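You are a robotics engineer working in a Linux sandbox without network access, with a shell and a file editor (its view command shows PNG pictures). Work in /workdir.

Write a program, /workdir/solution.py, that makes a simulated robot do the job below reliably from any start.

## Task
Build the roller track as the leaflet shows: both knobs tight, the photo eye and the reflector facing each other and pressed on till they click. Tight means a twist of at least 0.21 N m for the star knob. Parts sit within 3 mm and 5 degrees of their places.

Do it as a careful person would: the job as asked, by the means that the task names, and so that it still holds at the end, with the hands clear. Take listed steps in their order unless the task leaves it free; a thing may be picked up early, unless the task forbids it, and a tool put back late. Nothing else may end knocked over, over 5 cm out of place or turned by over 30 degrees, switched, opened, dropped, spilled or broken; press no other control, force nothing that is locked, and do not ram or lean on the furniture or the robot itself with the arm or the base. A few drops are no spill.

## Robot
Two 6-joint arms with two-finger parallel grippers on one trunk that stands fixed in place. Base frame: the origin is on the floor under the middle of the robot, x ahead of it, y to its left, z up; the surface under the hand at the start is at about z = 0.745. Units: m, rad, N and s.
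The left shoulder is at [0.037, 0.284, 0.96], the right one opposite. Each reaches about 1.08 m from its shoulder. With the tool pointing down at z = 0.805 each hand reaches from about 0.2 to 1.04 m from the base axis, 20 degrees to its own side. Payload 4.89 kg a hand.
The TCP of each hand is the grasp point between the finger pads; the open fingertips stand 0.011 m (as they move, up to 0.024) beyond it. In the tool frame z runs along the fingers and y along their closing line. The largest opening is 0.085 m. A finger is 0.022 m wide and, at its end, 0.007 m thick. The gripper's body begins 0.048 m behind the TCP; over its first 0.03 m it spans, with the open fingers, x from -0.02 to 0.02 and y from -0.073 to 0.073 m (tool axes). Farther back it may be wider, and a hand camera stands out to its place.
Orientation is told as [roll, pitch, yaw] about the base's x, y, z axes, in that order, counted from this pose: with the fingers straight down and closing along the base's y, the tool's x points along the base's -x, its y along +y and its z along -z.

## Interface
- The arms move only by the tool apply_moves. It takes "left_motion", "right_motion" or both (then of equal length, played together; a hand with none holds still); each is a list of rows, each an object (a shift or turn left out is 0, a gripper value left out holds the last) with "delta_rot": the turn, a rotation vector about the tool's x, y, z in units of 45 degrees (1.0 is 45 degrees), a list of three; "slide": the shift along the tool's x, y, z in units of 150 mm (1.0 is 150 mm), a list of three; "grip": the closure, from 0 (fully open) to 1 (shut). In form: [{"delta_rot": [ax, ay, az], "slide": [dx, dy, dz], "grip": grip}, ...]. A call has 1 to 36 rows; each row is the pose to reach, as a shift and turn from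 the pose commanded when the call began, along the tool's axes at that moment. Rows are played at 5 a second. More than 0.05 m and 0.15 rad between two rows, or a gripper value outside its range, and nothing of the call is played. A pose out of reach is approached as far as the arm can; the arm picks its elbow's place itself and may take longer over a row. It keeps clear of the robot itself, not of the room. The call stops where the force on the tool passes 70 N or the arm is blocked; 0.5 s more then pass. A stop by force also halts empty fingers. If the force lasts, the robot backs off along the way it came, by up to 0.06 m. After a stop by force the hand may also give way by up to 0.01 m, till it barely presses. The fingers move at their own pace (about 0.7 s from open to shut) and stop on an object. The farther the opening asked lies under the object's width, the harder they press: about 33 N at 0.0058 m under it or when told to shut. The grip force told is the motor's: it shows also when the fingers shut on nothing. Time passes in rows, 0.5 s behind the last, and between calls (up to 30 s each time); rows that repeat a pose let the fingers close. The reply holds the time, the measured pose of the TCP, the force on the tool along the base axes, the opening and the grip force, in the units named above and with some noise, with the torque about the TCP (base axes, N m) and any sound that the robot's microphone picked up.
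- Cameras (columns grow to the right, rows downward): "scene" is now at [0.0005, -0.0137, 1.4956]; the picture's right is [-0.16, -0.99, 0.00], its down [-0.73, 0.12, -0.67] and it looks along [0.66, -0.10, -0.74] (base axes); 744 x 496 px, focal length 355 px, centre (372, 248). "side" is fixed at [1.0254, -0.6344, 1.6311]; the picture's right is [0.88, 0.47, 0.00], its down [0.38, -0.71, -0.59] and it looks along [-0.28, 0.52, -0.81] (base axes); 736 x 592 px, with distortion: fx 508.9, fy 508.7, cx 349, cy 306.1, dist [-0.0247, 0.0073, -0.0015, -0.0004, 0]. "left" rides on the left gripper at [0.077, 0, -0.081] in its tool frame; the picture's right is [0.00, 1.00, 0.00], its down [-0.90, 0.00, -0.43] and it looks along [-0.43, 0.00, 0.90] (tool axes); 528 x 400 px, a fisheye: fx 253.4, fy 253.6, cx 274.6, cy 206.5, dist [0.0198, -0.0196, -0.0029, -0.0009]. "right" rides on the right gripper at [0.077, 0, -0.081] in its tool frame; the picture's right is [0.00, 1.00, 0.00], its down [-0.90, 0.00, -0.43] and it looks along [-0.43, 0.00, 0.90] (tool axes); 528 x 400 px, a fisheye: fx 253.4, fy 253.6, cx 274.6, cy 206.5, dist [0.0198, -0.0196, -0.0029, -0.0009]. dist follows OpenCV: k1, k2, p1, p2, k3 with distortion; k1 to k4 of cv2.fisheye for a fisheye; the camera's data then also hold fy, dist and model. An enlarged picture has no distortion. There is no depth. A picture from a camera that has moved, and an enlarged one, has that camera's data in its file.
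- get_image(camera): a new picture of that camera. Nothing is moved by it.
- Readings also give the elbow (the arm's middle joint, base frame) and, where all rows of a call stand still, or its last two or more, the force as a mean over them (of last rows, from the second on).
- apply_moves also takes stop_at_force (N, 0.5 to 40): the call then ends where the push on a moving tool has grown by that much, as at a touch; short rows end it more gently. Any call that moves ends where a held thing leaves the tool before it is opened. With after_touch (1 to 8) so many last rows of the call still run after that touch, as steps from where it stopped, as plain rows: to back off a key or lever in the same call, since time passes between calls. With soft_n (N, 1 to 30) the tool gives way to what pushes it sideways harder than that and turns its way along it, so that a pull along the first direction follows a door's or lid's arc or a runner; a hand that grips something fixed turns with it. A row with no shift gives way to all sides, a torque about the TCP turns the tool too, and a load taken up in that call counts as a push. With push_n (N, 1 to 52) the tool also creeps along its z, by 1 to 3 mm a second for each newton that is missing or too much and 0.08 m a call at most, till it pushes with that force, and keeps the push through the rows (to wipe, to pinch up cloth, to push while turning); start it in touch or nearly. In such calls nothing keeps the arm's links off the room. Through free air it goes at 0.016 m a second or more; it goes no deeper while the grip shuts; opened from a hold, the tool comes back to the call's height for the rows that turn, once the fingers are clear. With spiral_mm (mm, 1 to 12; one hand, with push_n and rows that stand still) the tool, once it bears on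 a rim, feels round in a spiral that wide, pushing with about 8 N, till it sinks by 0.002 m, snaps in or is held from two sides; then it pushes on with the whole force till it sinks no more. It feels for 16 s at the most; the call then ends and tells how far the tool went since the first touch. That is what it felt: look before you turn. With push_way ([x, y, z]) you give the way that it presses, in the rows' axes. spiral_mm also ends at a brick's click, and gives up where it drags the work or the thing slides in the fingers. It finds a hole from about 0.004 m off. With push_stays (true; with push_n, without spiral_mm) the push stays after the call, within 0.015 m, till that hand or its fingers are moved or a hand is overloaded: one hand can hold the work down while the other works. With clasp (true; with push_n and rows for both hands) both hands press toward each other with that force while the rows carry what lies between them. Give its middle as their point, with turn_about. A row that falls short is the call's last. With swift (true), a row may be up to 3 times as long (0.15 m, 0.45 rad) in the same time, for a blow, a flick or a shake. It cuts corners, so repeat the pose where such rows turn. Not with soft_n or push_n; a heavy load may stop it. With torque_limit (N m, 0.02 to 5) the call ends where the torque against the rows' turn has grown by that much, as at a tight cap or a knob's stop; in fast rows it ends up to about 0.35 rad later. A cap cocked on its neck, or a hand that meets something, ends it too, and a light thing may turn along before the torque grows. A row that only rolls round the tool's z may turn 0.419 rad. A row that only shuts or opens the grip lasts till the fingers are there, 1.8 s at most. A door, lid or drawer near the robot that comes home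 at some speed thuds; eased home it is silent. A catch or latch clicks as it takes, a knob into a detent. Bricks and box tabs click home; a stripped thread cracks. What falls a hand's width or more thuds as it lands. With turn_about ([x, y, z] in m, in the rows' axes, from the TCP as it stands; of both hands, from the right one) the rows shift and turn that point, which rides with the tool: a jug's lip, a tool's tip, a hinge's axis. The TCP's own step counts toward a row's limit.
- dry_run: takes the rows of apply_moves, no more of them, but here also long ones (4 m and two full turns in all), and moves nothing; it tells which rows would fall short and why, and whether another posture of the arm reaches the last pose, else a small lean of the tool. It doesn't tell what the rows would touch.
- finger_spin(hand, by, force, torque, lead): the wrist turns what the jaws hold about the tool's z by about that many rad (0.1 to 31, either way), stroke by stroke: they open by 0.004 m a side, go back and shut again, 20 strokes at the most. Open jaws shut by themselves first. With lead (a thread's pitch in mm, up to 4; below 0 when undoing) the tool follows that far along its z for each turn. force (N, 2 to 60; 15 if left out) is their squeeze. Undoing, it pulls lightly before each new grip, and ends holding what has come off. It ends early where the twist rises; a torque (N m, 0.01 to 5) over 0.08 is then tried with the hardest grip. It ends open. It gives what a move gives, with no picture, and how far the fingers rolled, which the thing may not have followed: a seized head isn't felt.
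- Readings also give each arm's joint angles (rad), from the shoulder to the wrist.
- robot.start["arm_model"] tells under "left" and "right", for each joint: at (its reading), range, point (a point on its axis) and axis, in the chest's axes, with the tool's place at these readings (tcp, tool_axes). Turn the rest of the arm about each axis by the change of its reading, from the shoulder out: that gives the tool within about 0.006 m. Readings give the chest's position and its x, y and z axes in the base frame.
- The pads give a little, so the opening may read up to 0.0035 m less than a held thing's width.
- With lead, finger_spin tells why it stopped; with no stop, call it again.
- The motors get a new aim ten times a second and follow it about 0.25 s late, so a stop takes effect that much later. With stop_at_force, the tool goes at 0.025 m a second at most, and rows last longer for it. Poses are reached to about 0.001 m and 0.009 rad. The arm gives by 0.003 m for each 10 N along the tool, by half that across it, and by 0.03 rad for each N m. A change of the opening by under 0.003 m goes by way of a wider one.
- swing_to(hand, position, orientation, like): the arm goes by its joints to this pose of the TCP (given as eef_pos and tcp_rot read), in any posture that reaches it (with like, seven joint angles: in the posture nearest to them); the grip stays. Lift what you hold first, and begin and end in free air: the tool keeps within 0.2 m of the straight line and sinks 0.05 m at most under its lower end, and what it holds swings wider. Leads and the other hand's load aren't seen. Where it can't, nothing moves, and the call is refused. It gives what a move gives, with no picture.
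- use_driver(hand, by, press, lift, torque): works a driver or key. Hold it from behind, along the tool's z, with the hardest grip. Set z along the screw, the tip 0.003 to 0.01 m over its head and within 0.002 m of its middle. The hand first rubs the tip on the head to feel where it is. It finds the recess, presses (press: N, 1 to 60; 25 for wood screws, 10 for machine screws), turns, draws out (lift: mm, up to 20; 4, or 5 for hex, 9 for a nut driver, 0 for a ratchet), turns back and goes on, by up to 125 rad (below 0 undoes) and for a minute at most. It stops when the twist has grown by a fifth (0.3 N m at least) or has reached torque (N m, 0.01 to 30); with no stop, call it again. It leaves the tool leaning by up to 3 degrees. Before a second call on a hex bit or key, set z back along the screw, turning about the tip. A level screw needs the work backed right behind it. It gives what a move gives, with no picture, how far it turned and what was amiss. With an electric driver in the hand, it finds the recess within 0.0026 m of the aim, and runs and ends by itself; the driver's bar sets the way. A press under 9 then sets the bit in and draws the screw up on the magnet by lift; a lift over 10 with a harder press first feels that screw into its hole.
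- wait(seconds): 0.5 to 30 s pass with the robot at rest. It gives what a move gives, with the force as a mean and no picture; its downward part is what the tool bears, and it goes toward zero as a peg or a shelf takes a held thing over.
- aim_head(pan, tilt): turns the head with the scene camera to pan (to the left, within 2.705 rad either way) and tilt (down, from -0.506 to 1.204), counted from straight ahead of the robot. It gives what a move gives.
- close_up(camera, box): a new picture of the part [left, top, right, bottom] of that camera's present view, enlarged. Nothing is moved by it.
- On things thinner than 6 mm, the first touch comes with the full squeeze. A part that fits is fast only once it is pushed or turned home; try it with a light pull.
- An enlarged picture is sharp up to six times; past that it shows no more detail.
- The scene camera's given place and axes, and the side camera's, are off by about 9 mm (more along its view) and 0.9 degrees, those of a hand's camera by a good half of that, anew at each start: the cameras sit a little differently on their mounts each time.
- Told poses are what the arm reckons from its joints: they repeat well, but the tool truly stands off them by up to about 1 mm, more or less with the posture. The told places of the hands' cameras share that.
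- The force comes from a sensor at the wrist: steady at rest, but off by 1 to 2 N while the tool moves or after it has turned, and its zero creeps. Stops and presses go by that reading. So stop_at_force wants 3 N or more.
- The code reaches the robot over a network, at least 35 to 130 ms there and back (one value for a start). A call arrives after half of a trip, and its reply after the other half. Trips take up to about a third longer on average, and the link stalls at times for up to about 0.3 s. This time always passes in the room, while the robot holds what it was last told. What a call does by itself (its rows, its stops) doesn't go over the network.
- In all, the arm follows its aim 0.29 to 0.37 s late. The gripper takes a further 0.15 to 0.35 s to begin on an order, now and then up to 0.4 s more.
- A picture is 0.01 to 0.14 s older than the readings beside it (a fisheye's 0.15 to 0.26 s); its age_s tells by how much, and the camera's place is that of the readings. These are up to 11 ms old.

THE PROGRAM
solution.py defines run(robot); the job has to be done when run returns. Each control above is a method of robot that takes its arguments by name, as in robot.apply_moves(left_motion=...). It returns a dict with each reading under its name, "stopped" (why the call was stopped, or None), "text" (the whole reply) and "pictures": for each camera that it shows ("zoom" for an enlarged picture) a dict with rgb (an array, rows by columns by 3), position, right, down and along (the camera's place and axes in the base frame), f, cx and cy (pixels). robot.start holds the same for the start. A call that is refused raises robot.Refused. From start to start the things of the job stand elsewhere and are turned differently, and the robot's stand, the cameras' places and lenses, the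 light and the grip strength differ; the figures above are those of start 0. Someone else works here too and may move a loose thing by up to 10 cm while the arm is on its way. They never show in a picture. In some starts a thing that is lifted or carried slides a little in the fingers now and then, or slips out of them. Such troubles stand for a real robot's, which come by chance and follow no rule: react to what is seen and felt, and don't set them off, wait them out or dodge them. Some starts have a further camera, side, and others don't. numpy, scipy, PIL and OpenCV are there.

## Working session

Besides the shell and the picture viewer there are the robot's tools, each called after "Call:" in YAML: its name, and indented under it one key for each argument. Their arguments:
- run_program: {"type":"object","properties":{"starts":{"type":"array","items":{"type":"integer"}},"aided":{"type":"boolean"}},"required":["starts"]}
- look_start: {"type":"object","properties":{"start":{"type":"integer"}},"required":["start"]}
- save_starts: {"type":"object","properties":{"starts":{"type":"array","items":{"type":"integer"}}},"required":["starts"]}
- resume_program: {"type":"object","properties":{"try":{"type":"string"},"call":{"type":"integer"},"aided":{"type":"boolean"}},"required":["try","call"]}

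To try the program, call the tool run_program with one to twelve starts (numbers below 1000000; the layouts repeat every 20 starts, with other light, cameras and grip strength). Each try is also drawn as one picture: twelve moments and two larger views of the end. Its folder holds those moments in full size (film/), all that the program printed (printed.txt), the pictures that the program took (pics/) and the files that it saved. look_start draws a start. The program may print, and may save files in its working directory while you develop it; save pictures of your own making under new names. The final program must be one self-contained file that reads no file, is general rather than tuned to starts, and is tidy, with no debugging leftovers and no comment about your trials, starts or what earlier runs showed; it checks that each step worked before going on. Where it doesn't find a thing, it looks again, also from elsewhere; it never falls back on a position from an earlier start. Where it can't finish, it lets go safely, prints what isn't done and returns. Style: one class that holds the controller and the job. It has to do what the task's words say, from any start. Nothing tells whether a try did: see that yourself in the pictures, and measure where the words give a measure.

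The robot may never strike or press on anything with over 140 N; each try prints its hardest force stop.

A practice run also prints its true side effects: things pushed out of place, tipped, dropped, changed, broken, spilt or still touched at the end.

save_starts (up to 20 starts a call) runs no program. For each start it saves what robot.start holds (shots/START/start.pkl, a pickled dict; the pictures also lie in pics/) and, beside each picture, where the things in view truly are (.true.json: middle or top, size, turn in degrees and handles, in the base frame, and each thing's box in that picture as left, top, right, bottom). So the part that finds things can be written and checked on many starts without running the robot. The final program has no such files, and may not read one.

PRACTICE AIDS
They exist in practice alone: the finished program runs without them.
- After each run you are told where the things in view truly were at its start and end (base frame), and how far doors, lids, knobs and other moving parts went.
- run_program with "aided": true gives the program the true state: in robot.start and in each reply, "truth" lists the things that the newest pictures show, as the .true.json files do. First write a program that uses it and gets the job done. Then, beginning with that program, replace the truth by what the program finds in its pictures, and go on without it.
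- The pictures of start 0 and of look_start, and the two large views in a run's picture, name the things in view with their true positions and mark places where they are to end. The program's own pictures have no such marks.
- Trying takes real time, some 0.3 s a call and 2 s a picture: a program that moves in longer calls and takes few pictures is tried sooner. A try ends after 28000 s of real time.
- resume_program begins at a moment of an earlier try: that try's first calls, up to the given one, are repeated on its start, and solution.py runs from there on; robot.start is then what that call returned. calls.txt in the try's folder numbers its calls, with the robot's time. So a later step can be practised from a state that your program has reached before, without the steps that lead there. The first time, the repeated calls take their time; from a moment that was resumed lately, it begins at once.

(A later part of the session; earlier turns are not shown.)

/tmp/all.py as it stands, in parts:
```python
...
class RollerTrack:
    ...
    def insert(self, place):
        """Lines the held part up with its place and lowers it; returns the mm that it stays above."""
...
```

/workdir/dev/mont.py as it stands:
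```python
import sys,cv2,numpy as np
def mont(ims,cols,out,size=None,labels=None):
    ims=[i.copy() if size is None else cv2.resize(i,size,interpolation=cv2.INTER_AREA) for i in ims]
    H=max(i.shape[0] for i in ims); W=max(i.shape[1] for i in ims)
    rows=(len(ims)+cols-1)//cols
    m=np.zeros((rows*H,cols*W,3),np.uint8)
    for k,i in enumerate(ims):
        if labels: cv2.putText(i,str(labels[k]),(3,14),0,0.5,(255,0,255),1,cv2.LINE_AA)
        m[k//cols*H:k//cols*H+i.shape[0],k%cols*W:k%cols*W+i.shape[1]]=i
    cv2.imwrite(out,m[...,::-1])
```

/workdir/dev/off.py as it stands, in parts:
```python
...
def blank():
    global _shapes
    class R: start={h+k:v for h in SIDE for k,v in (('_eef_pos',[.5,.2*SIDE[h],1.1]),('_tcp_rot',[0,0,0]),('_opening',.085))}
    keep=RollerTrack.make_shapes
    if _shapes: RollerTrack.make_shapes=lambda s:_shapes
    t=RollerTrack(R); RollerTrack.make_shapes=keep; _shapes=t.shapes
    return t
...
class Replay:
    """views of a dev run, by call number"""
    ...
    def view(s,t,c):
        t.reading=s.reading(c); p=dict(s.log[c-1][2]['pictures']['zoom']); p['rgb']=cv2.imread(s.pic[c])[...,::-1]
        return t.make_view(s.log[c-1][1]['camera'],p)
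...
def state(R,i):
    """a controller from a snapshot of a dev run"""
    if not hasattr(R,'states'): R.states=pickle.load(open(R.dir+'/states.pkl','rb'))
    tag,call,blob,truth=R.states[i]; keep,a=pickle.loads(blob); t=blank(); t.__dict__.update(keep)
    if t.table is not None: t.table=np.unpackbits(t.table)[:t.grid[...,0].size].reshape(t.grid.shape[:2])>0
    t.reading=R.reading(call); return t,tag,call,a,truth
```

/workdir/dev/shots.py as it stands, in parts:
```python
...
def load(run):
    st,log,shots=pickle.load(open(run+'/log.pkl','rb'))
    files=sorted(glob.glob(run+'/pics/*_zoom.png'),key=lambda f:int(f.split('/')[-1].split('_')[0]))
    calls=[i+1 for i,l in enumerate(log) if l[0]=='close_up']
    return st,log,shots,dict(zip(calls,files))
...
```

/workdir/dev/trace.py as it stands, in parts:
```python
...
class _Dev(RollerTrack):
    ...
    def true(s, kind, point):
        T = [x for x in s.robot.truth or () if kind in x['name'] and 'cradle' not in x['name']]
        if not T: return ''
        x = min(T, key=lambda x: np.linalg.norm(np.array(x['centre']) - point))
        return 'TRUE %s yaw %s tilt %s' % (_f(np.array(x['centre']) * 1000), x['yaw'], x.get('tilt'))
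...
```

```bash
cd /workdir && n=$(grep -n 'does not get fast' runs/016_start47/dev.txt | head -1 | cut -d: -f1); sed -n "$((n-45)),$((n+3))p" runs/016_start47/dev.txt | cut -c1-330; echo; grep -n '^[>!]\|recognised\|^plan' runs/016_start47/dev.txt | awk -F: -v n=$n '$1>n' | cut -c1-200 | head -50
```

```text
> insert  t=698
  #263 r   (321.6 -26.7 143.7) F(0.2 -4.1 -0.2) T(0.59 0.08 -0.01) o30.8 g25 
    fit knob d(-0.2 -0.7 0.1)(-0.09 0.40 -0.02) e0.60 c0.90 m1.03 n134
    fit knob d(-0.1 -0.6 -0.0)(-0.00 0.00 0.00) e0.61 c0.90 m1.03 n114
    fit track d(0.2 0.9 -0.2)(0.11 0.05 -0.04) e0.64 c0.95 m1.16 n1005
  #265 r   (321.4 -26.6 112.4) F(-0.3 -4.2 -0.4) T(0.61 0.01 0.00) o30.8 g26 
  #266 r  {'stop_at_force': 6} (321.3 -26.7 106.3) F(0.1 0.6 0.7) T(-0.10 0.01 0.01) o30.8 g26 
> lower  t=707
  #267 r  {'stop_at_force': 5} (320.7 -26.9 104.4) F(0.5 -0.3 0.1) T(0.01 0.14 0.02) o30.8 g26 stopped in row 3 (right hand): FORCE
< LEFT knob 6.4
> tighten 6.424146916347295 t=708
  #268 r finger_spin {'by': 25, 'force': 15, 'torque': 0.3, 'lead': 1.0} (320.7 -26.5 102.1) F(-1.5 -5.7 -1.0) T(0.79 -0.15 0.00) o47.2 g0 fingers rolled: 16.93 | strokes: 6
  #269 r finger_spin {'by': 25, 'force': 15, 'torque': 0.3, 'lead': 1.0} (320.3 -27.0 101.3) F(-1.3 -5.9 -1.0) T(0.83 -0.12 -0.01) o47.2 g0 fingers rolled: 15.708 | strokes: 6
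  #270 r finger_spin {'by': 25, 'force': 15, 'torque': 0.3, 'lead': 1.0} (321.3 -27.0 101.3) F(-0.4 1.8 -0.3) T(-0.26 -0.07 -0.01) o47.2 g0 fingers rolled: 5.376 | strokes: 4 | stopped: the twist at the wrist rose to the torque asked for
  #271 r   (321.3 -27.0 101.3) F(0.1 2.1 -0.4) T(-0.30 -0.02 -0.01) o55.3 g0 
  #272 r   (320.4 -26.1 171.1) F(-0.7 1.9 -0.9) T(-0.29 -0.13 -0.03) o55.3 g0 
> check knob t=880
    fit track d(-0.4 0.1 -0.3)(0.00 0.03 -0.01) e0.65 c0.94 m1.10 n1262
    fit knob d(1.0 -0.0 -0.0)(0.02 -0.21 -0.10) e0.59 c0.84 m1.06 n137
> advance knob t=880
> approach knob t=880
plan knob right (787.2 -56.8 745.0)(-0.00 -0.00 1.41) (0.0 0.0 27.7)(0.00 180.00 0.00) o46 c0.10 
  #274 r   (787.3 -55.8 107.0) F(-0.3 3.7 -0.8) T(-0.53 -0.11 -0.01) o46.4 g0 
    fit knob d(-0.5 -1.1 -0.0)(0.00 0.01 -0.59) e0.66 c0.83 m1.10 n134
> take   t=887
  #276 r   (786.5 -57.6 62.0) F(-0.4 4.0 0.2) T(-0.59 -0.10 -0.03) o46.4 g0 
  #277 r  {'stop_at_force': 8} (786.6 -56.9 27.2) F(0.8 0.9 -0.5) T(-0.12 0.10 0.02) o46.4 g0 
  #278 r   (786.7 -56.9 27.3) F(0.7 0.8 0.0) T(-0.10 0.08 0.01) o31.6 g26 
  #279 r  {'stop_at_force': 10} (786.4 -57.5 56.8) F(-0.4 0.1 -1.4) T(-0.03 -0.05 -0.01) o31.6 g26 
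> insert  t=896
  #280 r   (354.7 -113.8 142.3) F(-1.6 -10.3 -1.7) T(1.46 -0.12 -0.02) o31.6 g25 
    fit knob d(0.0 -0.6 0.1)(0.06 0.52 -0.03) e0.68 c0.90 m1.13 n134
    fit knob d(0.2 -0.6 0.0)(0.00 0.00 0.00) e0.69 c0.90 m1.14 n117
    fit track d(-0.2 -1.0 -0.7)(0.02 0.06 -0.08) e0.64 c0.95 m1.04 n1107
  #282 r   (354.1 -112.9 111.8) F(-1.0 -9.7 0.0) T(1.37 -0.03 0.00) o31.6 g26 
  #283 r  {'stop_at_force': 6} (353.8 -112.1 106.0) F(-0.4 0.2 -0.6) T(-0.04 -0.06 -0.02) o31.6 g26 
> lower  t=906
  #284 r  {'stop_at_force': 5} (353.3 -112.2 103.4) F(0.5 -0.1 -0.5) T(0.08 0.15 0.05) o31.2 g26 stopped in row 3 (right hand): FORCE
< LEFT knob 6.9
> tighten 6.915929797540077 t=908
  #285 r finger_spin {'by': 25, 'force': 15, 'torque': 0.3, 'lead': 1.0} (353.3 -113.3 101.9) F(0.2 -1.5 -1.1) T(0.22 0.05 0.00) o47.2 g0 fingers rolled: 16.057 | strokes: 6
  #286 r finger_spin {'by': 25, 'force': 15, 'torque': 0.3, 'lead': 1.0} (353.4 -113.1 100.3) F(-0.2 -1.6 -0.1) T(0.23 -0.02 0.01) o47.2 g0 fingers rolled: 15.708 | strokes: 6
  #287 r finger_spin {'by': 25, 'force': 15, 'torque': 0.3, 'lead': 1.0} (353.5 -113.2 100.1) F(2.0 14.0 -0.1) T(-1.99 0.12 0.03) o47.2 g0 fingers rolled: 6.318 | strokes: 5 | stopped: the twist at the wrist rose to the torque asked for
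  #288 r   (353.5 -113.2 100.1) F(2.2 14.2 -0.4) T(-2.01 0.15 0.03) o55.3 g0 
  #289 r   (354.5 -114.1 170.0) F(1.8 14.4 0.1) T(-2.04 0.11 0.03) o55.3 g0 
! advance RuntimeError('the knob does not get fast')
> recover t=1086
  #290 r   (354.5 -114.1 170.0) F(2.1 14.3 0.4) T(-2.02 0.14 0.02) o63.2 g0 
  #291 r   (355.4 -114.3 239.9) F(2.3 13.6 -0.3) T(-1.93 0.18 0.02) o63.2 g0 

454:> recover t=1086
457:> survey t=1090
470:> examine knob  t=1138
477:  recognised knob cpu 6 None TRUE (321.0 -27.0 823.0) yaw -180.0 tilt 0
478:> examine knob  t=1180
487:  recognised knob cpu 1 None TRUE (353.0 -113.0 823.0) yaw -53.0 tilt 0
488:> examine knob  t=1224
494:  recognised knob cpu 1 None TRUE (353.0 -113.0 823.0) yaw -53.0 tilt 0
499:> advance knob t=1253
500:> approach knob t=1253
501:! approach RuntimeError('no knob is found within reach')
502:! advance RuntimeError('no knob is found within reach')
503:> recover t=1253
506:> survey t=1258
517:> examine knob  t=1304
524:  recognised knob cpu 4 None TRUE (321.0 -27.0 823.0) yaw -180.0 tilt 0
525:> examine knob  t=1347
527:! examine RuntimeError('a move fell short')
528:! survey RuntimeError('a move fell short')
529:> recover t=1357
533:> survey t=1361
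547:> examine knob  t=1410
554:  recognised knob cpu 5 None TRUE (321.0 -27.0 823.0) yaw -180.0 tilt 0
555:> examine knob  t=1457
563:  recognised knob cpu 1 None TRUE (353.0 -113.0 823.0) yaw -53.0 tilt 0
564:> examine knob  t=1498
572:  recognised knob cpu 1 None TRUE (321.0 -27.0 823.0) yaw -180.0 tilt 0
577:> advance knob t=1540
578:> approach knob t=1540
579:! approach RuntimeError('no knob is found within reach')
580:! advance RuntimeError('no knob is found within reach')
581:> recover t=1540
584:> survey t=1545
595:> examine knob  t=1590
600:! examine RuntimeError('a move fell short')
601:! survey RuntimeError('a move fell short')
602:> recover t=1626
605:! recover RuntimeError('a move fell short')
606:> recover t=1628
610:> survey t=1634
622:> examine knob  t=1679
629:! examine RuntimeError('a move fell short')
630:! survey RuntimeError('a move fell short')
631:> recover t=1720
636:> survey t=1728
651:> examine knob  t=1776
659:  recognised knob cpu 6 None TRUE (321.0 -27.0 823.0) yaw -180.0 tilt 0
660:> examine knob  t=1825
670:  recognised knob cpu 1 None TRUE (353.0 -113.0 823.0) yaw -53.0 tilt 0
671:> examine knob  t=1870
```

```bash
cd /workdir && sed -n '517,531p;595,606p;622,630p' runs/016_start47/dev.txt | cut -c1-420; echo; n=$(grep -n 'does not get fast' runs/016_start56/dev.txt | head -1 | cut -d: -f1); sed -n "$((n-14)),$((n))p" runs/016_start56/dev.txt | cut -c1-250;  grep -n '^!\|recognised\|^plan\|STRAY\|70 N\|LEFT\|blocked' runs/016_start56/dev.txt | awk -F: -v n=$n '$1>n' | cut -c1-260 | head -70
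```

```text
> examine knob  t=1304
  #363 l   (598.3 754.1 160.3) F(0.1 -2.6 1.8) T(0.31 -0.10 -0.08) o85.2 g0 
  #364 l   (598.4 754.4 154.8) F(0.1 -2.2 1.9) T(0.27 -0.10 -0.09) o85.2 g0 
  #365 l   (598.6 753.3 152.7) F(0.1 -2.4 1.6) T(0.29 -0.09 -0.09) o85.2 g0 
  #367 l   (566.8 724.4 152.8) F(1.0 -0.5 0.3) T(0.06 0.11 -0.01) o85.2 g0 
  #369 l   (595.4 693.3 152.4) F(0.5 1.4 -0.6) T(-0.18 0.14 0.05) o85.2 g0 
  #371 l   (627.5 721.5 153.3) F(0.2 2.3 -1.4) T(-0.28 0.12 0.08) o85.2 g0 
  recognised knob cpu 4 None TRUE (321.0 -27.0 823.0) yaw -180.0 tilt 0
> examine knob  t=1347
  #373 l   (623.3 708.5 166.7) F(2.2 -2.7 -2.0) T(0.18 0.33 0.07) o85.2 g0 stops so far: 1, the hardest at 85 N | stopped in row 23 (left hand): the force on the tool passed its limit at 85 N (the readings are from after the stop); the commanded pose is now the measured one
! examine RuntimeError('a move fell short')
! survey RuntimeError('a move fell short')
> recover t=1357
  #374 l   (624.9 706.1 166.4) F(2.4 -3.7 0.8) T(0.08 0.28 0.20) o85.2 g0 stops so far: 1, the hardest at 85 N
  #375 l   (624.3 701.1 236.2) F(1.2 1.9 -1.4) T(-0.24 0.24 0.06) o85.2 g0 stops so far: 1, the hardest at 85 N
> examine knob  t=1590
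  #450 r   (399.7 -779.9 405.4) F(1.6 4.8 -0.5) T(-0.68 0.18 0.00) o85.2 g0 stops so far: 1, the hardest at 85 N
  #451 l   (638.7 783.7 175.8) F(0.2 -2.7 1.3) T(0.33 -0.08 -0.10) o85.2 g0 stops so far: 1, the hardest at 85 N
  #452 l   (638.5 783.7 152.6) F(0.5 -2.0 1.5) T(0.24 -0.05 -0.11) o85.2 g0 stops so far: 1, the hardest at 85 N
  #454 l   (589.5 769.5 152.6) F(-54.7 38.5 1.2) T(-1.53 -1.64 -2.82) o81.3 g0 stops so far: 1, the hardest at 85 N
! examine RuntimeError('a move fell short')
! survey RuntimeError('a move fell short')
> recover t=1626
  #455 l   (589.5 769.5 152.6) F(-54.9 38.6 1.2) T(-1.55 -1.66 -2.81) o81.3 g0 stops so far: 1, the hardest at 85 N
  #456 l   (587.4 764.3 158.8) F(-11.3 -0.1 -2.7) T(0.20 -0.42 -0.65) o84.8 g0 stops so far: 2, the hardest at 85 N | stopped in row 3 (left hand): the force on the tool passed its limit at 76 N (the readings are from after the stop); the commanded pose is now the measured one
! recover RuntimeError('a move fell short')
> recover t=1628
> examine knob  t=1679
  #479 r   (400.9 -780.2 404.3) F(1.4 4.8 -0.1) T(-0.69 0.13 0.01) o85.2 g0 stops so far: 2, the hardest at 85 N
  #480 l   (629.4 777.9 174.4) F(0.7 -2.1 2.2) T(0.26 -0.01 -0.09) o84.8 g0 stops so far: 2, the hardest at 85 N
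  #481 l   (629.3 777.8 151.6) F(1.2 -2.6 1.7) T(0.33 0.05 -0.10) o84.8 g0 stops so far: 2, the hardest at 85 N
  #482 l   (630.2 777.7 152.4) F(0.7 -2.3 1.4) T(0.28 -0.01 -0.10) o84.8 g0 stops so far: 2, the hardest at 85 N
  #484 l   (584.9 760.7 151.9) F(-43.4 33.1 -2.2) T(-1.28 -1.82 -1.73) o80.3 g0 stops so far: 2, the hardest at 85 N
  #485 l   (585.1 758.9 152.8) F(-10.0 -2.2 9.4) T(-0.19 -0.28 -0.73) o81.3 g1 stops so far: 3, the hardest at 104 N | stopped in row 2 (left hand): the force on the tool passed its limit at 104 N (the readings are from after the stop); the commanded pose is now the measured one
! examine RuntimeError('a move fell short')
! survey RuntimeError('a move fell short')

    fit knob d(-0.0 -0.0 -0.0)(0.26 0.42 -0.01) e0.68 c0.90 m1.10 n134
    fit knob d(0.0 -0.1 -0.0)(0.00 0.00 -0.00) e0.71 c0.89 m1.13 n117
    fit track d(-0.3 -0.7 -0.2)(0.09 -0.01 0.31) e0.70 c0.96 m1.06 n987
  #208 r   (438.1 -164.1 112.4) F(-4.4 -2.0 -2.0) T(0.19 -0.62 -0.15) o31.5 g37 
  #209 r  {'stop_at_force': 6} (438.1 -164.1 106.8) F(-0.1 -1.1 -0.6) T(0.14 -0.03 0.01) o31.5 g37 
> lower  t=563
  #210 r  {'stop_at_force': 5} (438.0 -164.4 103.2) F(-0.5 0.7 0.3) T(-0.15 0.03 0.00) o31.5 g36 stopped in row 4 (right hand): FORCE
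< LEFT knob 6.2
> tighten 6.172773099867412 t=565
  #211 r finger_spin {'by': 25, 'force': 15, 'torque': 0.3, 'lead': 1.0} (438.0 -163.9 102.5) F(-1.8 -0.1 -0.6) T(-0.02 -0.25 -0.06) o47.6 g0 fingers rolled: 16.406 | strokes: 6
  #212 r finger_spin {'by': 25, 'force': 15, 'torque': 0.3, 'lead': 1.0} (438.5 -163.5 101.5) F(-2.0 0.1 -0.4) T(-0.02 -0.26 -0.06) o47.1 g0 fingers rolled: 15.708 | strokes: 6
  #213 r finger_spin {'by': 25, 'force': 15, 'torque': 0.3, 'lead': 1.0} (437.9 -164.3 101.7) F(0.8 0.5 0.2) T(-0.05 0.13 0.00) o47.1 g0 fingers rolled: 5.358 | strokes: 4 | stopped: the twist at the wrist rose to the torque asked for
  #214 r   (437.9 -164.3 101.7) F(0.9 1.1 -0.1) T(-0.13 0.15 0.00) o55.2 g0 
  #215 r   (438.4 -163.1 171.4) F(0.4 1.8 -0.3) T(-0.24 0.07 0.00) o55.2 g0 
! advance RuntimeError('the knob does not get fast')
379:  recognised knob cpu 1 None TRUE (438.0 -164.0 823.0) yaw 64.0 tilt 0
389:  recognised knob cpu 1 None TRUE (438.0 -164.0 823.0) yaw 64.0 tilt 0
398:  recognised knob cpu 3 None TRUE (621.0 -186.0 753.0) yaw 75.0 tilt 0
406:plan knob left (621.5 -186.7 745.0)(0.00 0.01 3.49) (0.0 0.0 27.7)(180.00 -0.00 0.00) o46 c0.10 
449:< LEFT knob 15.9
482:< LEFT knob 16.0
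484:! advance RuntimeError('the knob does not go into its place')
512:  recognised knob cpu 3 ('(630.1 -0.4 744.8)(0.43 0.09 -2.28)', 'up', '(-0.00 0.01 1.00)', 'e0.69 c0.89 m1.08 n542') TRUE (630.0 0.0 753.0) yaw 155.0 tilt 0
520:  recognised knob cpu 1 None TRUE (438.0 -164.0 823.0) yaw 64.0 tilt 0
529:  recognised knob cpu 4 None TRUE (630.0 0.0 753.0) yaw 155.0 tilt 0
532:! examine RuntimeError('a move fell short')
533:! survey RuntimeError('a move fell short')
562:  recognised knob cpu 1 None TRUE (438.0 -164.0 823.0) yaw 64.0 tilt 0
572:  recognised knob cpu 3 None TRUE (630.0 0.0 753.0) yaw 155.0 tilt 0
575:! examine RuntimeError('a move fell short')
576:! survey RuntimeError('a move fell short')
606:  recognised knob cpu 1 None TRUE (438.0 -164.0 823.0) yaw 64.0 tilt 0
616:  recognised knob cpu 1 None TRUE (438.0 -164.0 823.0) yaw 64.0 tilt 0
627:  recognised knob cpu 1 None TRUE (438.0 -164.0 823.0) yaw 64.0 tilt 0
635:plan knob right (630.4 -0.6 745.0)(-0.00 0.00 2.89) (0.0 0.0 27.7)(180.00 -0.00 0.00) o46 c0.10 
674:< LEFT knob 16.0
707:< LEFT knob 15.7
709:! advance RuntimeError('the knob does not go into its place')
736:  recognised knob cpu 6 ('(631.0 0.8 745.2)(-0.06 -0.44 -26.95)', 'up', '(0.01 0.00 1.00)', 'e0.71 c0.88 m1.16 n545') TRUE (630.0 1.0 753.0) yaw 134.0 tilt 0
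746:  recognised knob cpu 1 None TRUE (438.0 -164.0 823.0) yaw 64.0 tilt 0
755:  recognised knob cpu 4 None TRUE (630.0 1.0 753.0) yaw 134.0 tilt 0
758:! examine RuntimeError('a move fell short')
759:! survey RuntimeError('a move fell short')
785:  recognised knob cpu 1 None TRUE (438.0 -164.0 823.0) yaw 64.0 tilt 0
795:  recognised knob cpu 6 None TRUE (630.0 1.0 753.0) yaw 134.0 tilt 0
798:! examine RuntimeError('a move fell short')
799:! survey RuntimeError('a move fell short')
831:  recognised knob cpu 1 None TRUE (438.0 -164.0 823.0) yaw 64.0 tilt 0
841:  recognised knob cpu 1 None TRUE (438.0 -164.0 823.0) yaw 64.0 tilt 0
848:  recognised knob cpu 1 None TRUE (438.0 -164.0 823.0) yaw 64.0 tilt 0
856:plan knob right (631.1 0.3 745.0)(0.00 -0.00 1.05) (0.0 0.0 27.7)(180.00 -0.00 0.00) o46 c0.11 
866:! insert RuntimeError('it slipped out of the fingers')
867:! advance RuntimeError('it slipped out of the fingers')
```

View /workdir/runs/016_start47/film.png

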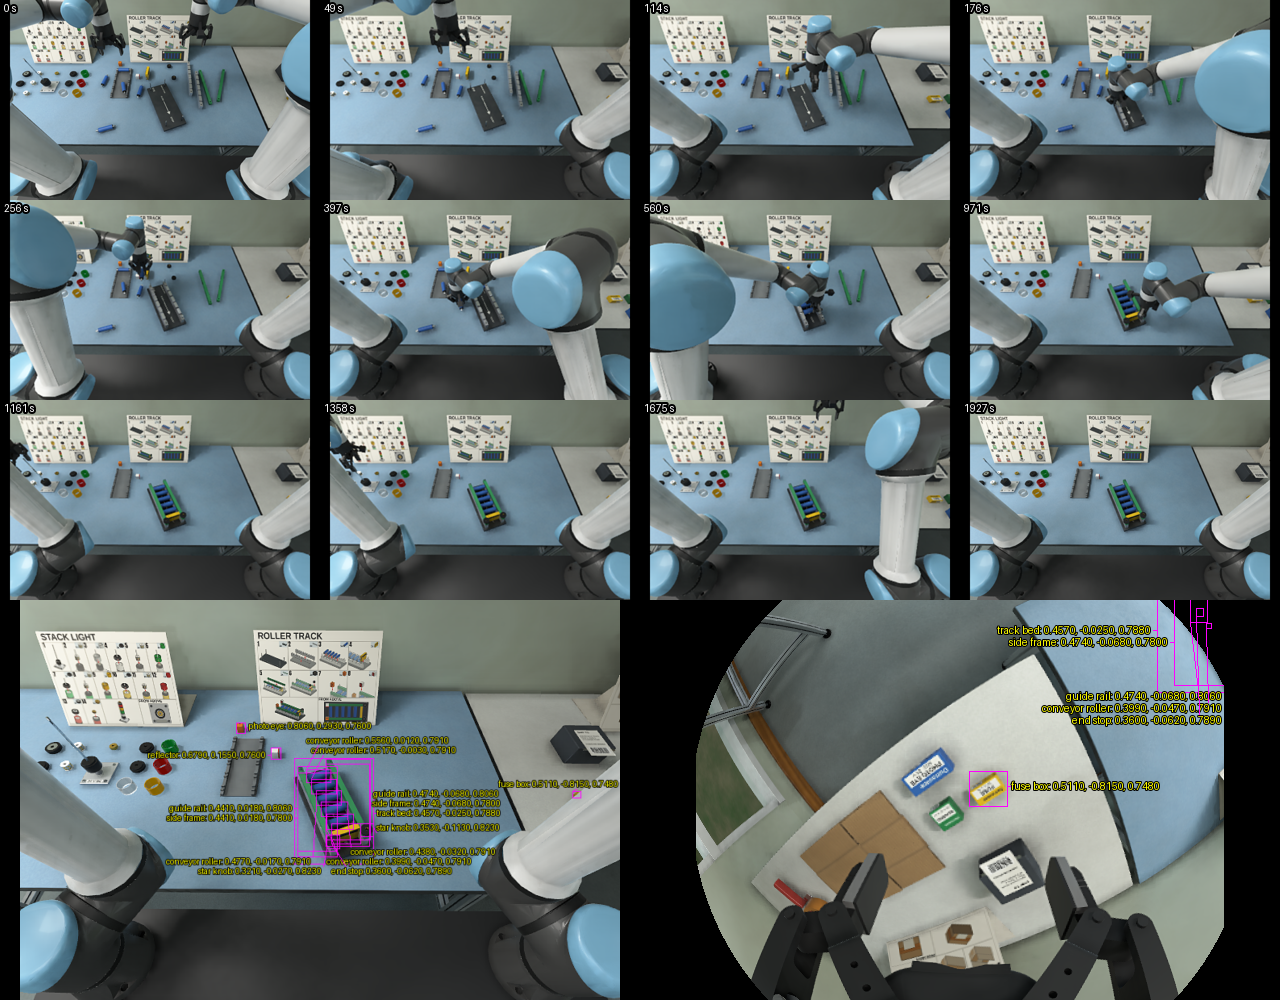

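```bash
cd /workdir && python3 - <<'E'
import json,glob,collections,numpy as np
seen=collections.defaultdict(list)
for s in range(20):
    T={}
    for f in glob.glob(f'shots/{s}/pics/*.true.json'):
        d=json.load(open(f)); d=d if isinstance(d,list) else d.get('things',d)
        for th in d: T[(th['name'],tuple(np.round(th['centre'],2)))]=th
    for th in T.values():
        if th['name'] not in ('track bed','side frame','guide rail','conveyor roller','end stop','star knob','photo eye','reflector','roller cradle'): seen[th['name']].append((s,np.round(th['centre'],2).tolist(),np.round(th['size'],2).tolist()))
for k,v in seen.items(): print(k,len(v),v[:4])
E
python3 dev/shots.py 016_start47 366,368,370,372,453,483 400 raw
```

```text
red lens 1 [(2, [0.57, 0.56, 0.76], [0.05, 0.05, 0.03])]
green lens 2 [(3, [0.65, 0.52, 0.76], [0.05, 0.05, 0.03]), (11, [0.65, 0.42, 0.76], [0.05, 0.05, 0.03])]
```

```bash
cd /workdir
python3 - <<'E'
import sys,glob,cv2,numpy as np
sys.path.insert(0,'dev'); from mont import mont
ims=[cv2.resize(cv2.imread(glob.glob(f'shots/{s}/pics/*scene.png')[0])[40:330,0:744,::-1],(520,203),interpolation=cv2.INTER_AREA) for s in range(20)]
mont(ims,3,'/tmp/m.png',labels=list(range(20)))
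E
```

```text
(no output)
```

View /tmp/m.png

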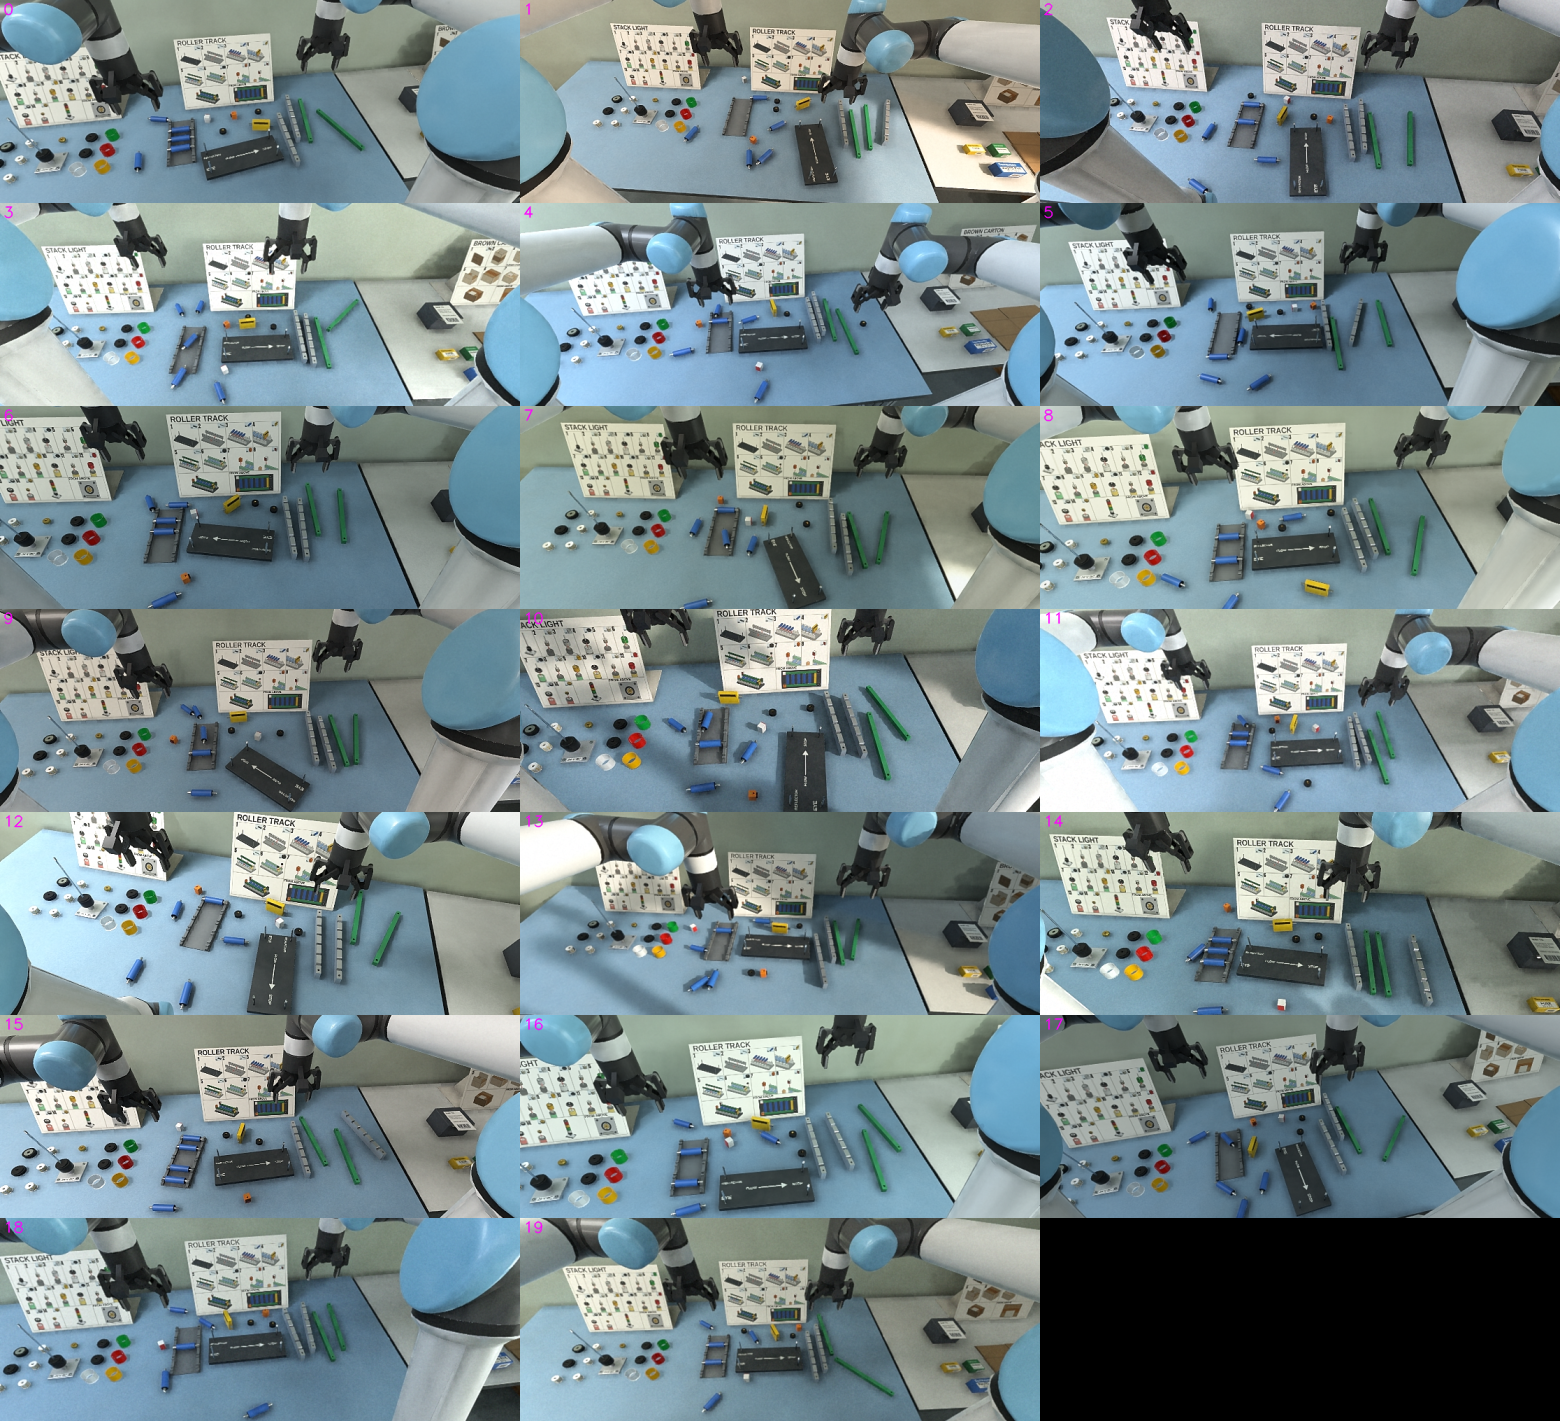

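```bash
cd /workdir && sed -n '470,494p' runs/016_start47/dev.txt | cut -c1-100; cat > /tmp/a.py <<'E'
exec(open('/workdir/dev/off.py').read())
R=Replay('016_start47'); t=blank(); t,tag,call,a,truth=state(R,0)
idx=[i for i,s in enumerate(R.states) if s[0]=='recognise']
print([(i,R.states[i][1]) for i in idx])
t,tag,call,a,truth=state(R,idx[0]); print(a)
cs=[c for c in sorted(R.pic) if c<=call][-4:]; ims=[]
t2,tag,call2,a,truth=state(R,idx[1]); print(a); cs+=[c for c in sorted(R.pic) if c<=call2][-2:]
sv=[c for c in sorted(R.pic) if 292<c][:8]; cs+=[sv[0],sv[3]]
V=[R.view(t,c) for c in cs]
mont([v.tone.astype(np.uint8) for v in V]+[(np.dstack([v.colours['black'],v.colours['dark'],v.colours['light']])*255).astype(np.uint8) for v in V[-4:]],4,'/tmp/m0.png',labels=cs+cs[-4:])
im=cv2.imread('/tmp/m0.png'); cv2.imwrite('/tmp/m.png',cv2.resize(im,None,fx=.75,fy=.75,interpolation=cv2.INTER_AREA))
E
python3 /tmp/a.py
```

```text
> examine knob  t=1138
  #312 l   (599.5 749.7 185.7) F(-0.4 -2.9 1.7) T(0.37 -0.18 -0.11) o85.2 g0 
  #313 l   (599.8 749.5 179.3) F(-0.3 -2.4 1.6) T(0.29 -0.18 -0.08) o85.2 g0 
  #314 l   (598.9 749.9 175.1) F(-0.5 -2.5 1.9) T(0.31 -0.19 -0.07) o85.2 g0 
  #316 l   (567.1 720.2 174.6) F(0.1 -0.5 0.6) T(0.06 -0.02 -0.02) o85.2 g0 
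  #318 l   (596.2 688.2 174.9) F(-0.1 1.6 -0.7) T(-0.20 0.05 0.03) o85.2 g0 
  #320 l   (627.4 716.7 175.1) F(-0.6 2.4 -1.0) T(-0.30 0.00 0.08) o85.2 g0 
  recognised knob cpu 6 None TRUE (321.0 -27.0 823.0) yaw -180.0 tilt 0
> examine knob  t=1180
  #322 l   (408.3 779.0 404.0) F(0.5 0.7 -0.2) T(-0.07 0.08 0.01) o85.2 g0 
  #323 l   (398.7 779.7 404.0) F(0.1 0.1 0.1) T(0.02 0.04 -0.01) o85.2 g0 
  #324 l   (399.9 779.5 404.7) F(-0.1 0.5 -0.2) T(-0.05 0.00 0.00) o85.2 g0 
  #325 r   (489.4 -545.1 252.8) F(0.7 -3.5 -0.1) T(0.51 0.12 0.02) o85.2 g0 
  #326 r   (489.8 -545.3 174.4) F(-0.1 -2.9 0.1) T(0.42 0.02 0.03) o85.2 g0 
  #328 r   (455.4 -519.3 174.6) F(0.1 1.5 -0.2) T(-0.20 0.00 0.02) o85.2 g0 
  #330 r   (430.0 -554.2 174.6) F(1.7 9.3 0.8) T(-1.31 0.14 0.00) o85.2 g0 
  #332 r   (464.0 -580.0 174.8) F(3.1 17.9 0.0) T(-2.55 0.24 0.01) o85.2 g0 
  recognised knob cpu 1 None TRUE (353.0 -113.0 823.0) yaw -53.0 tilt 0
> examine knob  t=1224
  #334 r   (666.8 -558.1 174.4) F(0.3 0.3 -0.5) T(-0.04 0.03 0.01) o85.2 g0 
  #335 r   (737.7 -537.0 174.8) F(-0.2 -2.7 -0.4) T(0.38 0.01 0.00) o85.2 g0 
  #337 r   (699.0 -520.0 174.6) F(0.2 1.8 -0.3) T(-0.25 -0.01 0.00) o85.2 g0 
  #339 r   (681.4 -560.4 174.7) F(1.7 11.8 0.3) T(-1.67 0.12 0.00) o85.2 g0 
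  #341 r   (721.9 -576.6 174.9) F(2.0 19.0 0.1) T(-2.72 0.09 0.00) o85.2 g0 
  recognised knob cpu 1 None TRUE (353.0 -113.0 823.0) yaw -53.0 tilt 0
[(12, 139), (40, 321), (41, 333), (42, 342), (45, 372), (47, 407), (48, 418), (49, 429), (54, 522), (55, 535), (56, 547)]
('roller', array([0.47, 0.12, 0.76]))
('knob', array([0.6 , 0.72, 0.78]))
```

View /tmp/m.png

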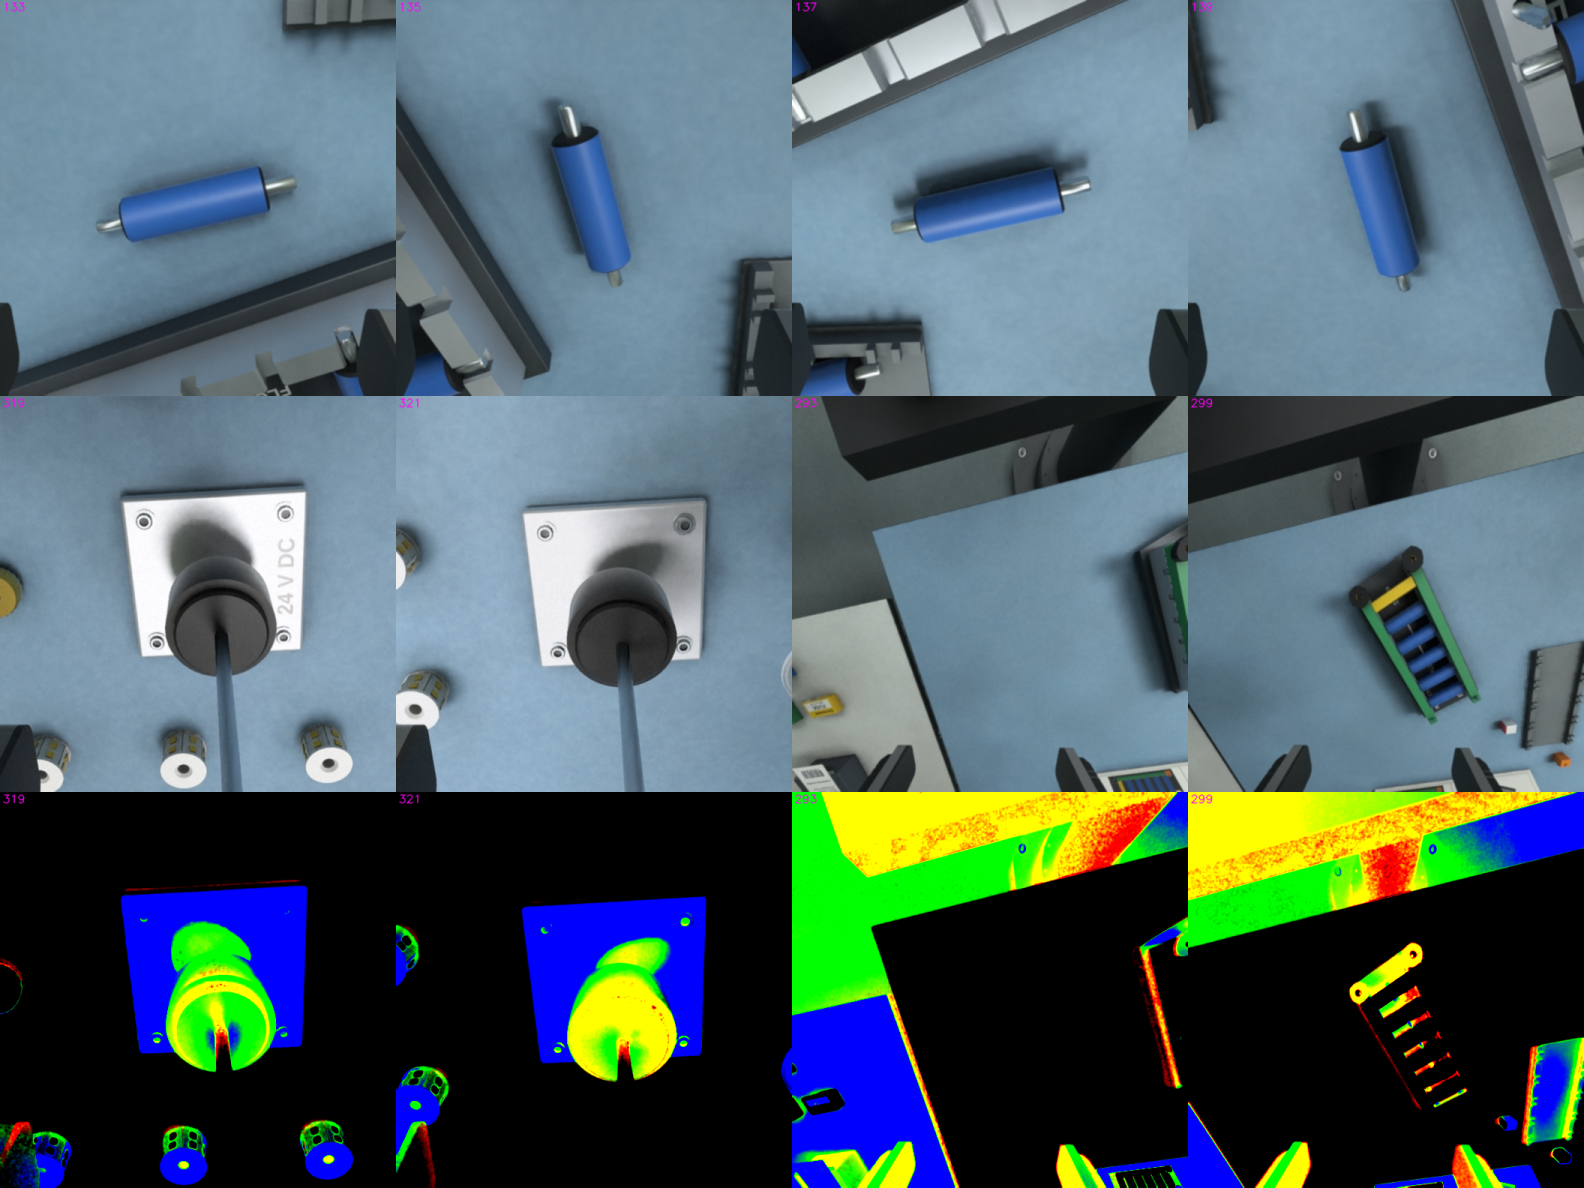

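```bash
cd /workdir && cat > /tmp/a.py <<'E'
exec(open('/workdir/dev/off.py').read())
R=Replay('016_start47')
r=R.log[269][2]; print({k:v for k,v in r.items() if not k.startswith(('left','right','chest','text'))})
# rod tip from scene pictures: triangulate roughly using the base position
import json
for d in sorted(glob.glob('/workdir/runs/016*')):
    R=Replay(d.split('/')[-1]); out=[];tot=0;z0=None
    for i,l in enumerate(R.log):
        if l[0]=='finger_spin':
            tot+=l[2].get('fingers rolled',0)
            if l[2]['stopped']: out.append(round(tot,1)); tot=0
    print(d[-2:],out)
E
python3 /tmp/a.py; grep -h "LEFT knob" runs/016*/dev.txt | tr '\n' ' '; for s in 55 58 47; do echo == $s; grep -n '^!\|recognised\|^plan_r\|STRAY\|> examine\|> resume\|> rescue\|RELAY\|spot' runs/016_start$s/dev.txt | cut -c1-230 | head -9; done; python3 dev/ins.py 016 frame,rail,stop,roller,eye,reflector | cut -c1-200; tail -qn1 runs/016*/dev.txt
```

```text
{'stopped': 'the twist at the wrist rose to the torque asked for', 'time_s': 876.1, 'head pan, tilt': [0.003, 0.951], 'fingers rolled': 5.376, 'strokes': 4, 'truth': [{'name': 'track bed', 'centre': [0.457, -0.025, 0.788], 'size': [0.3, 0.13, 0.086], 'yaw': -159.0, 'tilt': 0, 'foot_top_z': [0.745, 0.831]}, {'name': 'side frame', 'centre': [0.474, -0.068, 0.78], 'size': [0.28, 0.016, 0.034], 'yaw': 20.0, 'tilt': 0, 'foot_top_z': [0.763, 0.797]}, {'name': 'guide rail', 'centre': [0.441, 0.018, 0.806], 'size': [0.28, 0.016, 0.018], 'yaw': 21.0, 'tilt': 0, 'foot_top_z': [0.797, 0.815]}, {'name': 'side frame', 'centre': [0.441, 0.018, 0.78], 'size': [0.28, 0.016, 0.034], 'yaw': 21.0, 'tilt': 0, 'foot_top_z': [0.763, 0.797]}, {'name': 'guide rail', 'centre': [0.474, -0.068, 0.806], 'size': [0.28, 0.016, 0.018], 'yaw': -160.0, 'tilt':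 0, 'foot_top_z': [0.797, 0.815]}, {'name': 'conveyor roller', 'centre': [0.517, -0.003, 0.791], 'size': [0.024, 0.104, 0.024], 'yaw': 21.0, 'tilt': 150, 'foot_top_z': [0.775, 0.807]}, {'name': 'conveyor roller', 'centre': [0.438, -0.032, 0.791], 'size': [0.024, 0.104, 0.024], 'yaw': -159.0, 'tilt': 30, 'foot_top_z': [0.775, 0.807]}, {'name': 'conveyor roller', 'centre': [0.399, -0.047, 0.791], 'size': [0.024, 0.104, 0.024], 'yaw': 20.0, 'tilt': 0, 'foot_top_z': [0.779, 0.803]}, {'name': 'conveyor roller', 'centre': [0.556, 0.012, 0.791], 'size': [0.024, 0.104, 0.024], 'yaw': -159.0, 'tilt': 30, 'foot_top_z': [0.775, 0.807]}, {'name': 'conveyor roller', 'centre': [0.477, -0.017, 0.791], 'size': [0.024, 0.104, 0.024], 'yaw': -159.0, 'tilt': 0, 'foot_top_z': [0.779, 0.803]}, {'name': 'end stop', 'centre': [0.36, -0.062, 0.789], 'size': [0.02, 0.104, 0.052], 'yaw': -159.0, 'tilt': 0, 'foot_top_z': [0.763, 0.815]}, {'name': 'star knob', 'centre': [0.321, -0.027, 0.823], 'size': [0.032, 0.032, 0.016], 'yaw': -180.0, 'tilt': 0, 'foot_top_z': [0.815, 0.831]}, {'name': 'star knob', 'centre': [0.787, -0.058, 0.753], 'size': [0.032, 0.032, 0.016], 'yaw': 83.0, 'tilt': 0, 'foot_top_z': [0.745, 0.761]}, {'name': 'photo eye', 'centre': [0.806, 0.293, 0.76], 'size': [0.022, 0.027, 0.03], 'yaw': -90.0, 'tilt': 0, 'foot_top_z': [0.745, 0.775]}, {'name': 'reflector', 'centre': [0.679, 0.155, 0.76], 'size': [0.022, 0.025, 0.03], 'yaw': -1.0, 'tilt': 0, 'foot_top_z': [0.745, 0.775]}, {'name': 'roller cradle', 'centre': [0.635, 0.257, 0.755], 'size': [0.112, 0.25, 0.02], 'yaw': -90.0, 'tilt': 0, 'foot_top_z': [0.745, 0.765]}], 'pictures': {}}
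47 [38.0, 38.1]
48 [38.2, 37.6]
52 [38.1, 38.3]
55 [37.6, 37.6]
56 [37.5]
58 [37.9, 37.6]
< LEFT knob 6.4 < LEFT knob 6.9 < LEFT knob 6.0 < LEFT knob 6.2 < LEFT knob 6.4 < LEFT knob 6.2 < LEFT knob 5.7 < LEFT knob 5.5 < LEFT knob 6.2 < LEFT knob 15.9 < LEFT knob 16.0 < LEFT knob 16.0 < LEFT knob 15.7 < LEFT knob 6.5 < LEFT knob 7.1 == 55
280:! advance RuntimeError('it slipped out of the fingers')
296:> examine rail  t=506
302:  recognised rail cpu 2 ('(629.5 -294.0 745.0)(0.16 0.08 9.17)', 'up', '(-0.00 0.00 1.00)', 'e0.68 c0.99 m1.25 n1576') TRUE (630.0 -295.0 754.0) yaw 9.0 tilt 0
437:! insert RuntimeError('it slipped out of the fingers')
438:! advance RuntimeError('it slipped out of the fingers')
453:> examine eye  t=1116
459:  recognised eye cpu 14 ('(366.0 9.2 760.9)(96.69 44.44 -99.73)', 'up', '(-1.00 -0.01 0.03)', 'e0.65 c0.72 m1.00 n968') TRUE (356.0 -2.0 758.0) yaw 138.0 tilt 90
463:<    eye (366.0 9.2 760.9)(96.69 44.44 -99.73) STRAY
465:> rescue eye t=1157
== 58
122:! insert RuntimeError('it slipped out of the fingers')
123:! advance RuntimeError('it slipped out of the fingers')
142:> examine roller  t=278
148:  recognised roller cpu 3 ('(546.2 32.5 756.8)(-5.53 -1.11 41.05)', 'up', '(-0.02 -0.09 1.00)', 'e0.56 c0.95 m0.97 n894') TRUE (546.0 34.0 757.0) yaw 131.0 tilt 12
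353:! take RuntimeError('the rail is not between the fingers')
354:! advance RuntimeError('the rail is not between the fingers')
371:> examine rail  t=641
379:  recognised rail cpu 2 ('(771.7 -363.1 744.4)(0.28 -0.09 9.50)', 'up', '(0.00 0.00 1.00)', 'e0.62 c0.99 m1.04 n1589') TRUE (771.0 -364.0 754.0) yaw -171.0 tilt 0
== 47
164:! take RuntimeError('the roller is not between the fingers')
165:! advance RuntimeError('the roller is not between the fingers')
183:> examine roller  t=337
190:  recognised roller cpu 3 ('(464.9 119.5 757.4)(-29.47 -2.82 11.21)', 'up', '(-0.00 -0.49 0.87)', 'e0.58 c0.93 m0.96 n870') TRUE (466.0 120.0 757.0) yaw 102.0 tilt 143
453:! advance RuntimeError('the knob does not get fast')
470:> examine knob  t=1138
477:  recognised knob cpu 6 None TRUE (321.0 -27.0 823.0) yaw -180.0 tilt 0
478:> examine knob  t=1180
487:  recognised knob cpu 1 None TRUE (353.0 -113.0 823.0) yaw -53.0 tilt 0
start47 ('46', 'r') frame LEFT 0.4 stops [42.0, 34.3, 22.5, 11.0, 10.3, 6.9, 6.2, 0.4] dxy [0.6, -1.4] d(0.4 0.6 0.5)(-0.13 -0.03 -0.22)m1.43 d(0.2 0.6 0.0)(0.00 -0.00 -0.20)m1.27
start48 ('180', 'r') rail LEFT 0.1 stops [15.2, 15.1, 15.0, 0.1] dxy [-0.3, -0.3] d(-0.2 0.0 -0.2)(-0.03 0.21 0.11)m1.37 d(-0.3 0.0 -0.0)(-0.00 0.00 0.12)m1.34
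start52 ('46', 'r') frame LEFT 10.5 stops [42.2, 42.1, 19.4, 14.4, 11.4, 11.9, 11.5, 10.5] dxy [0.4, 0.1] d(-0.3 0.1 0.4)(-0.15 0.10 -0.07)m1.45 d(-0.2 0.1 0.0)(-0.00 -0.00 -0.09)m1.29
start56 ('172', 'r') rail LEFT -0.7 stops [17.1, -0.7] dxy [0.0, -0.1] d(0.1 -0.1 -1.3)(0.01 -0.50 0.04)m1.33 d(-0.1 -0.0 -0.0)(-0.00 0.00 0.01)m1.34
start58 ('257', 'r') rail LEFT 0.1 stops [15.0, 15.0, 14.6, 0.1] dxy [-1.1, 0.2] d(-0.2 -0.3 -2.1)(0.02 -0.94 0.22)m1.25 d(-0.5 -0.1 -0.0)(-0.00 -0.00 0.13)m1.21
real 2088 s cpu 190 s calls 551
real 1177 s cpu 48 s calls 258
real 1295 s cpu 48 s calls 283
real 1707 s cpu 134 s calls 370
real 2232 s cpu 210 s calls 743
real 1417 s cpu 82 s calls 341
```

```bash
cd /workdir && cat > /tmp/a.py <<'E'
import cv2,json,glob,numpy as np
im=cv2.imread(glob.glob('/workdir/shots/12/pics/*scene.png')[0]); cv2.imwrite('/tmp/m.png',cv2.resize(im[60:220,40:200],None,fx=5,fy=5,interpolation=cv2.INTER_CUBIC))
print(json.load(open(glob.glob('/workdir/shots/12/pics/*scene.json')[0])))
E
python3 /tmp/a.py
```

```text
{'position': [-0.009, 0.0186, 1.4849], 'right': [0.2349, -0.972, 0.0], 'down': [-0.7977, -0.1928, -0.5713], 'along': [0.5553, 0.1342, -0.8207], 'f': 367.8, 'cx': 372.0, 'cy': 248.0, 'age_s': 0.027}
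```

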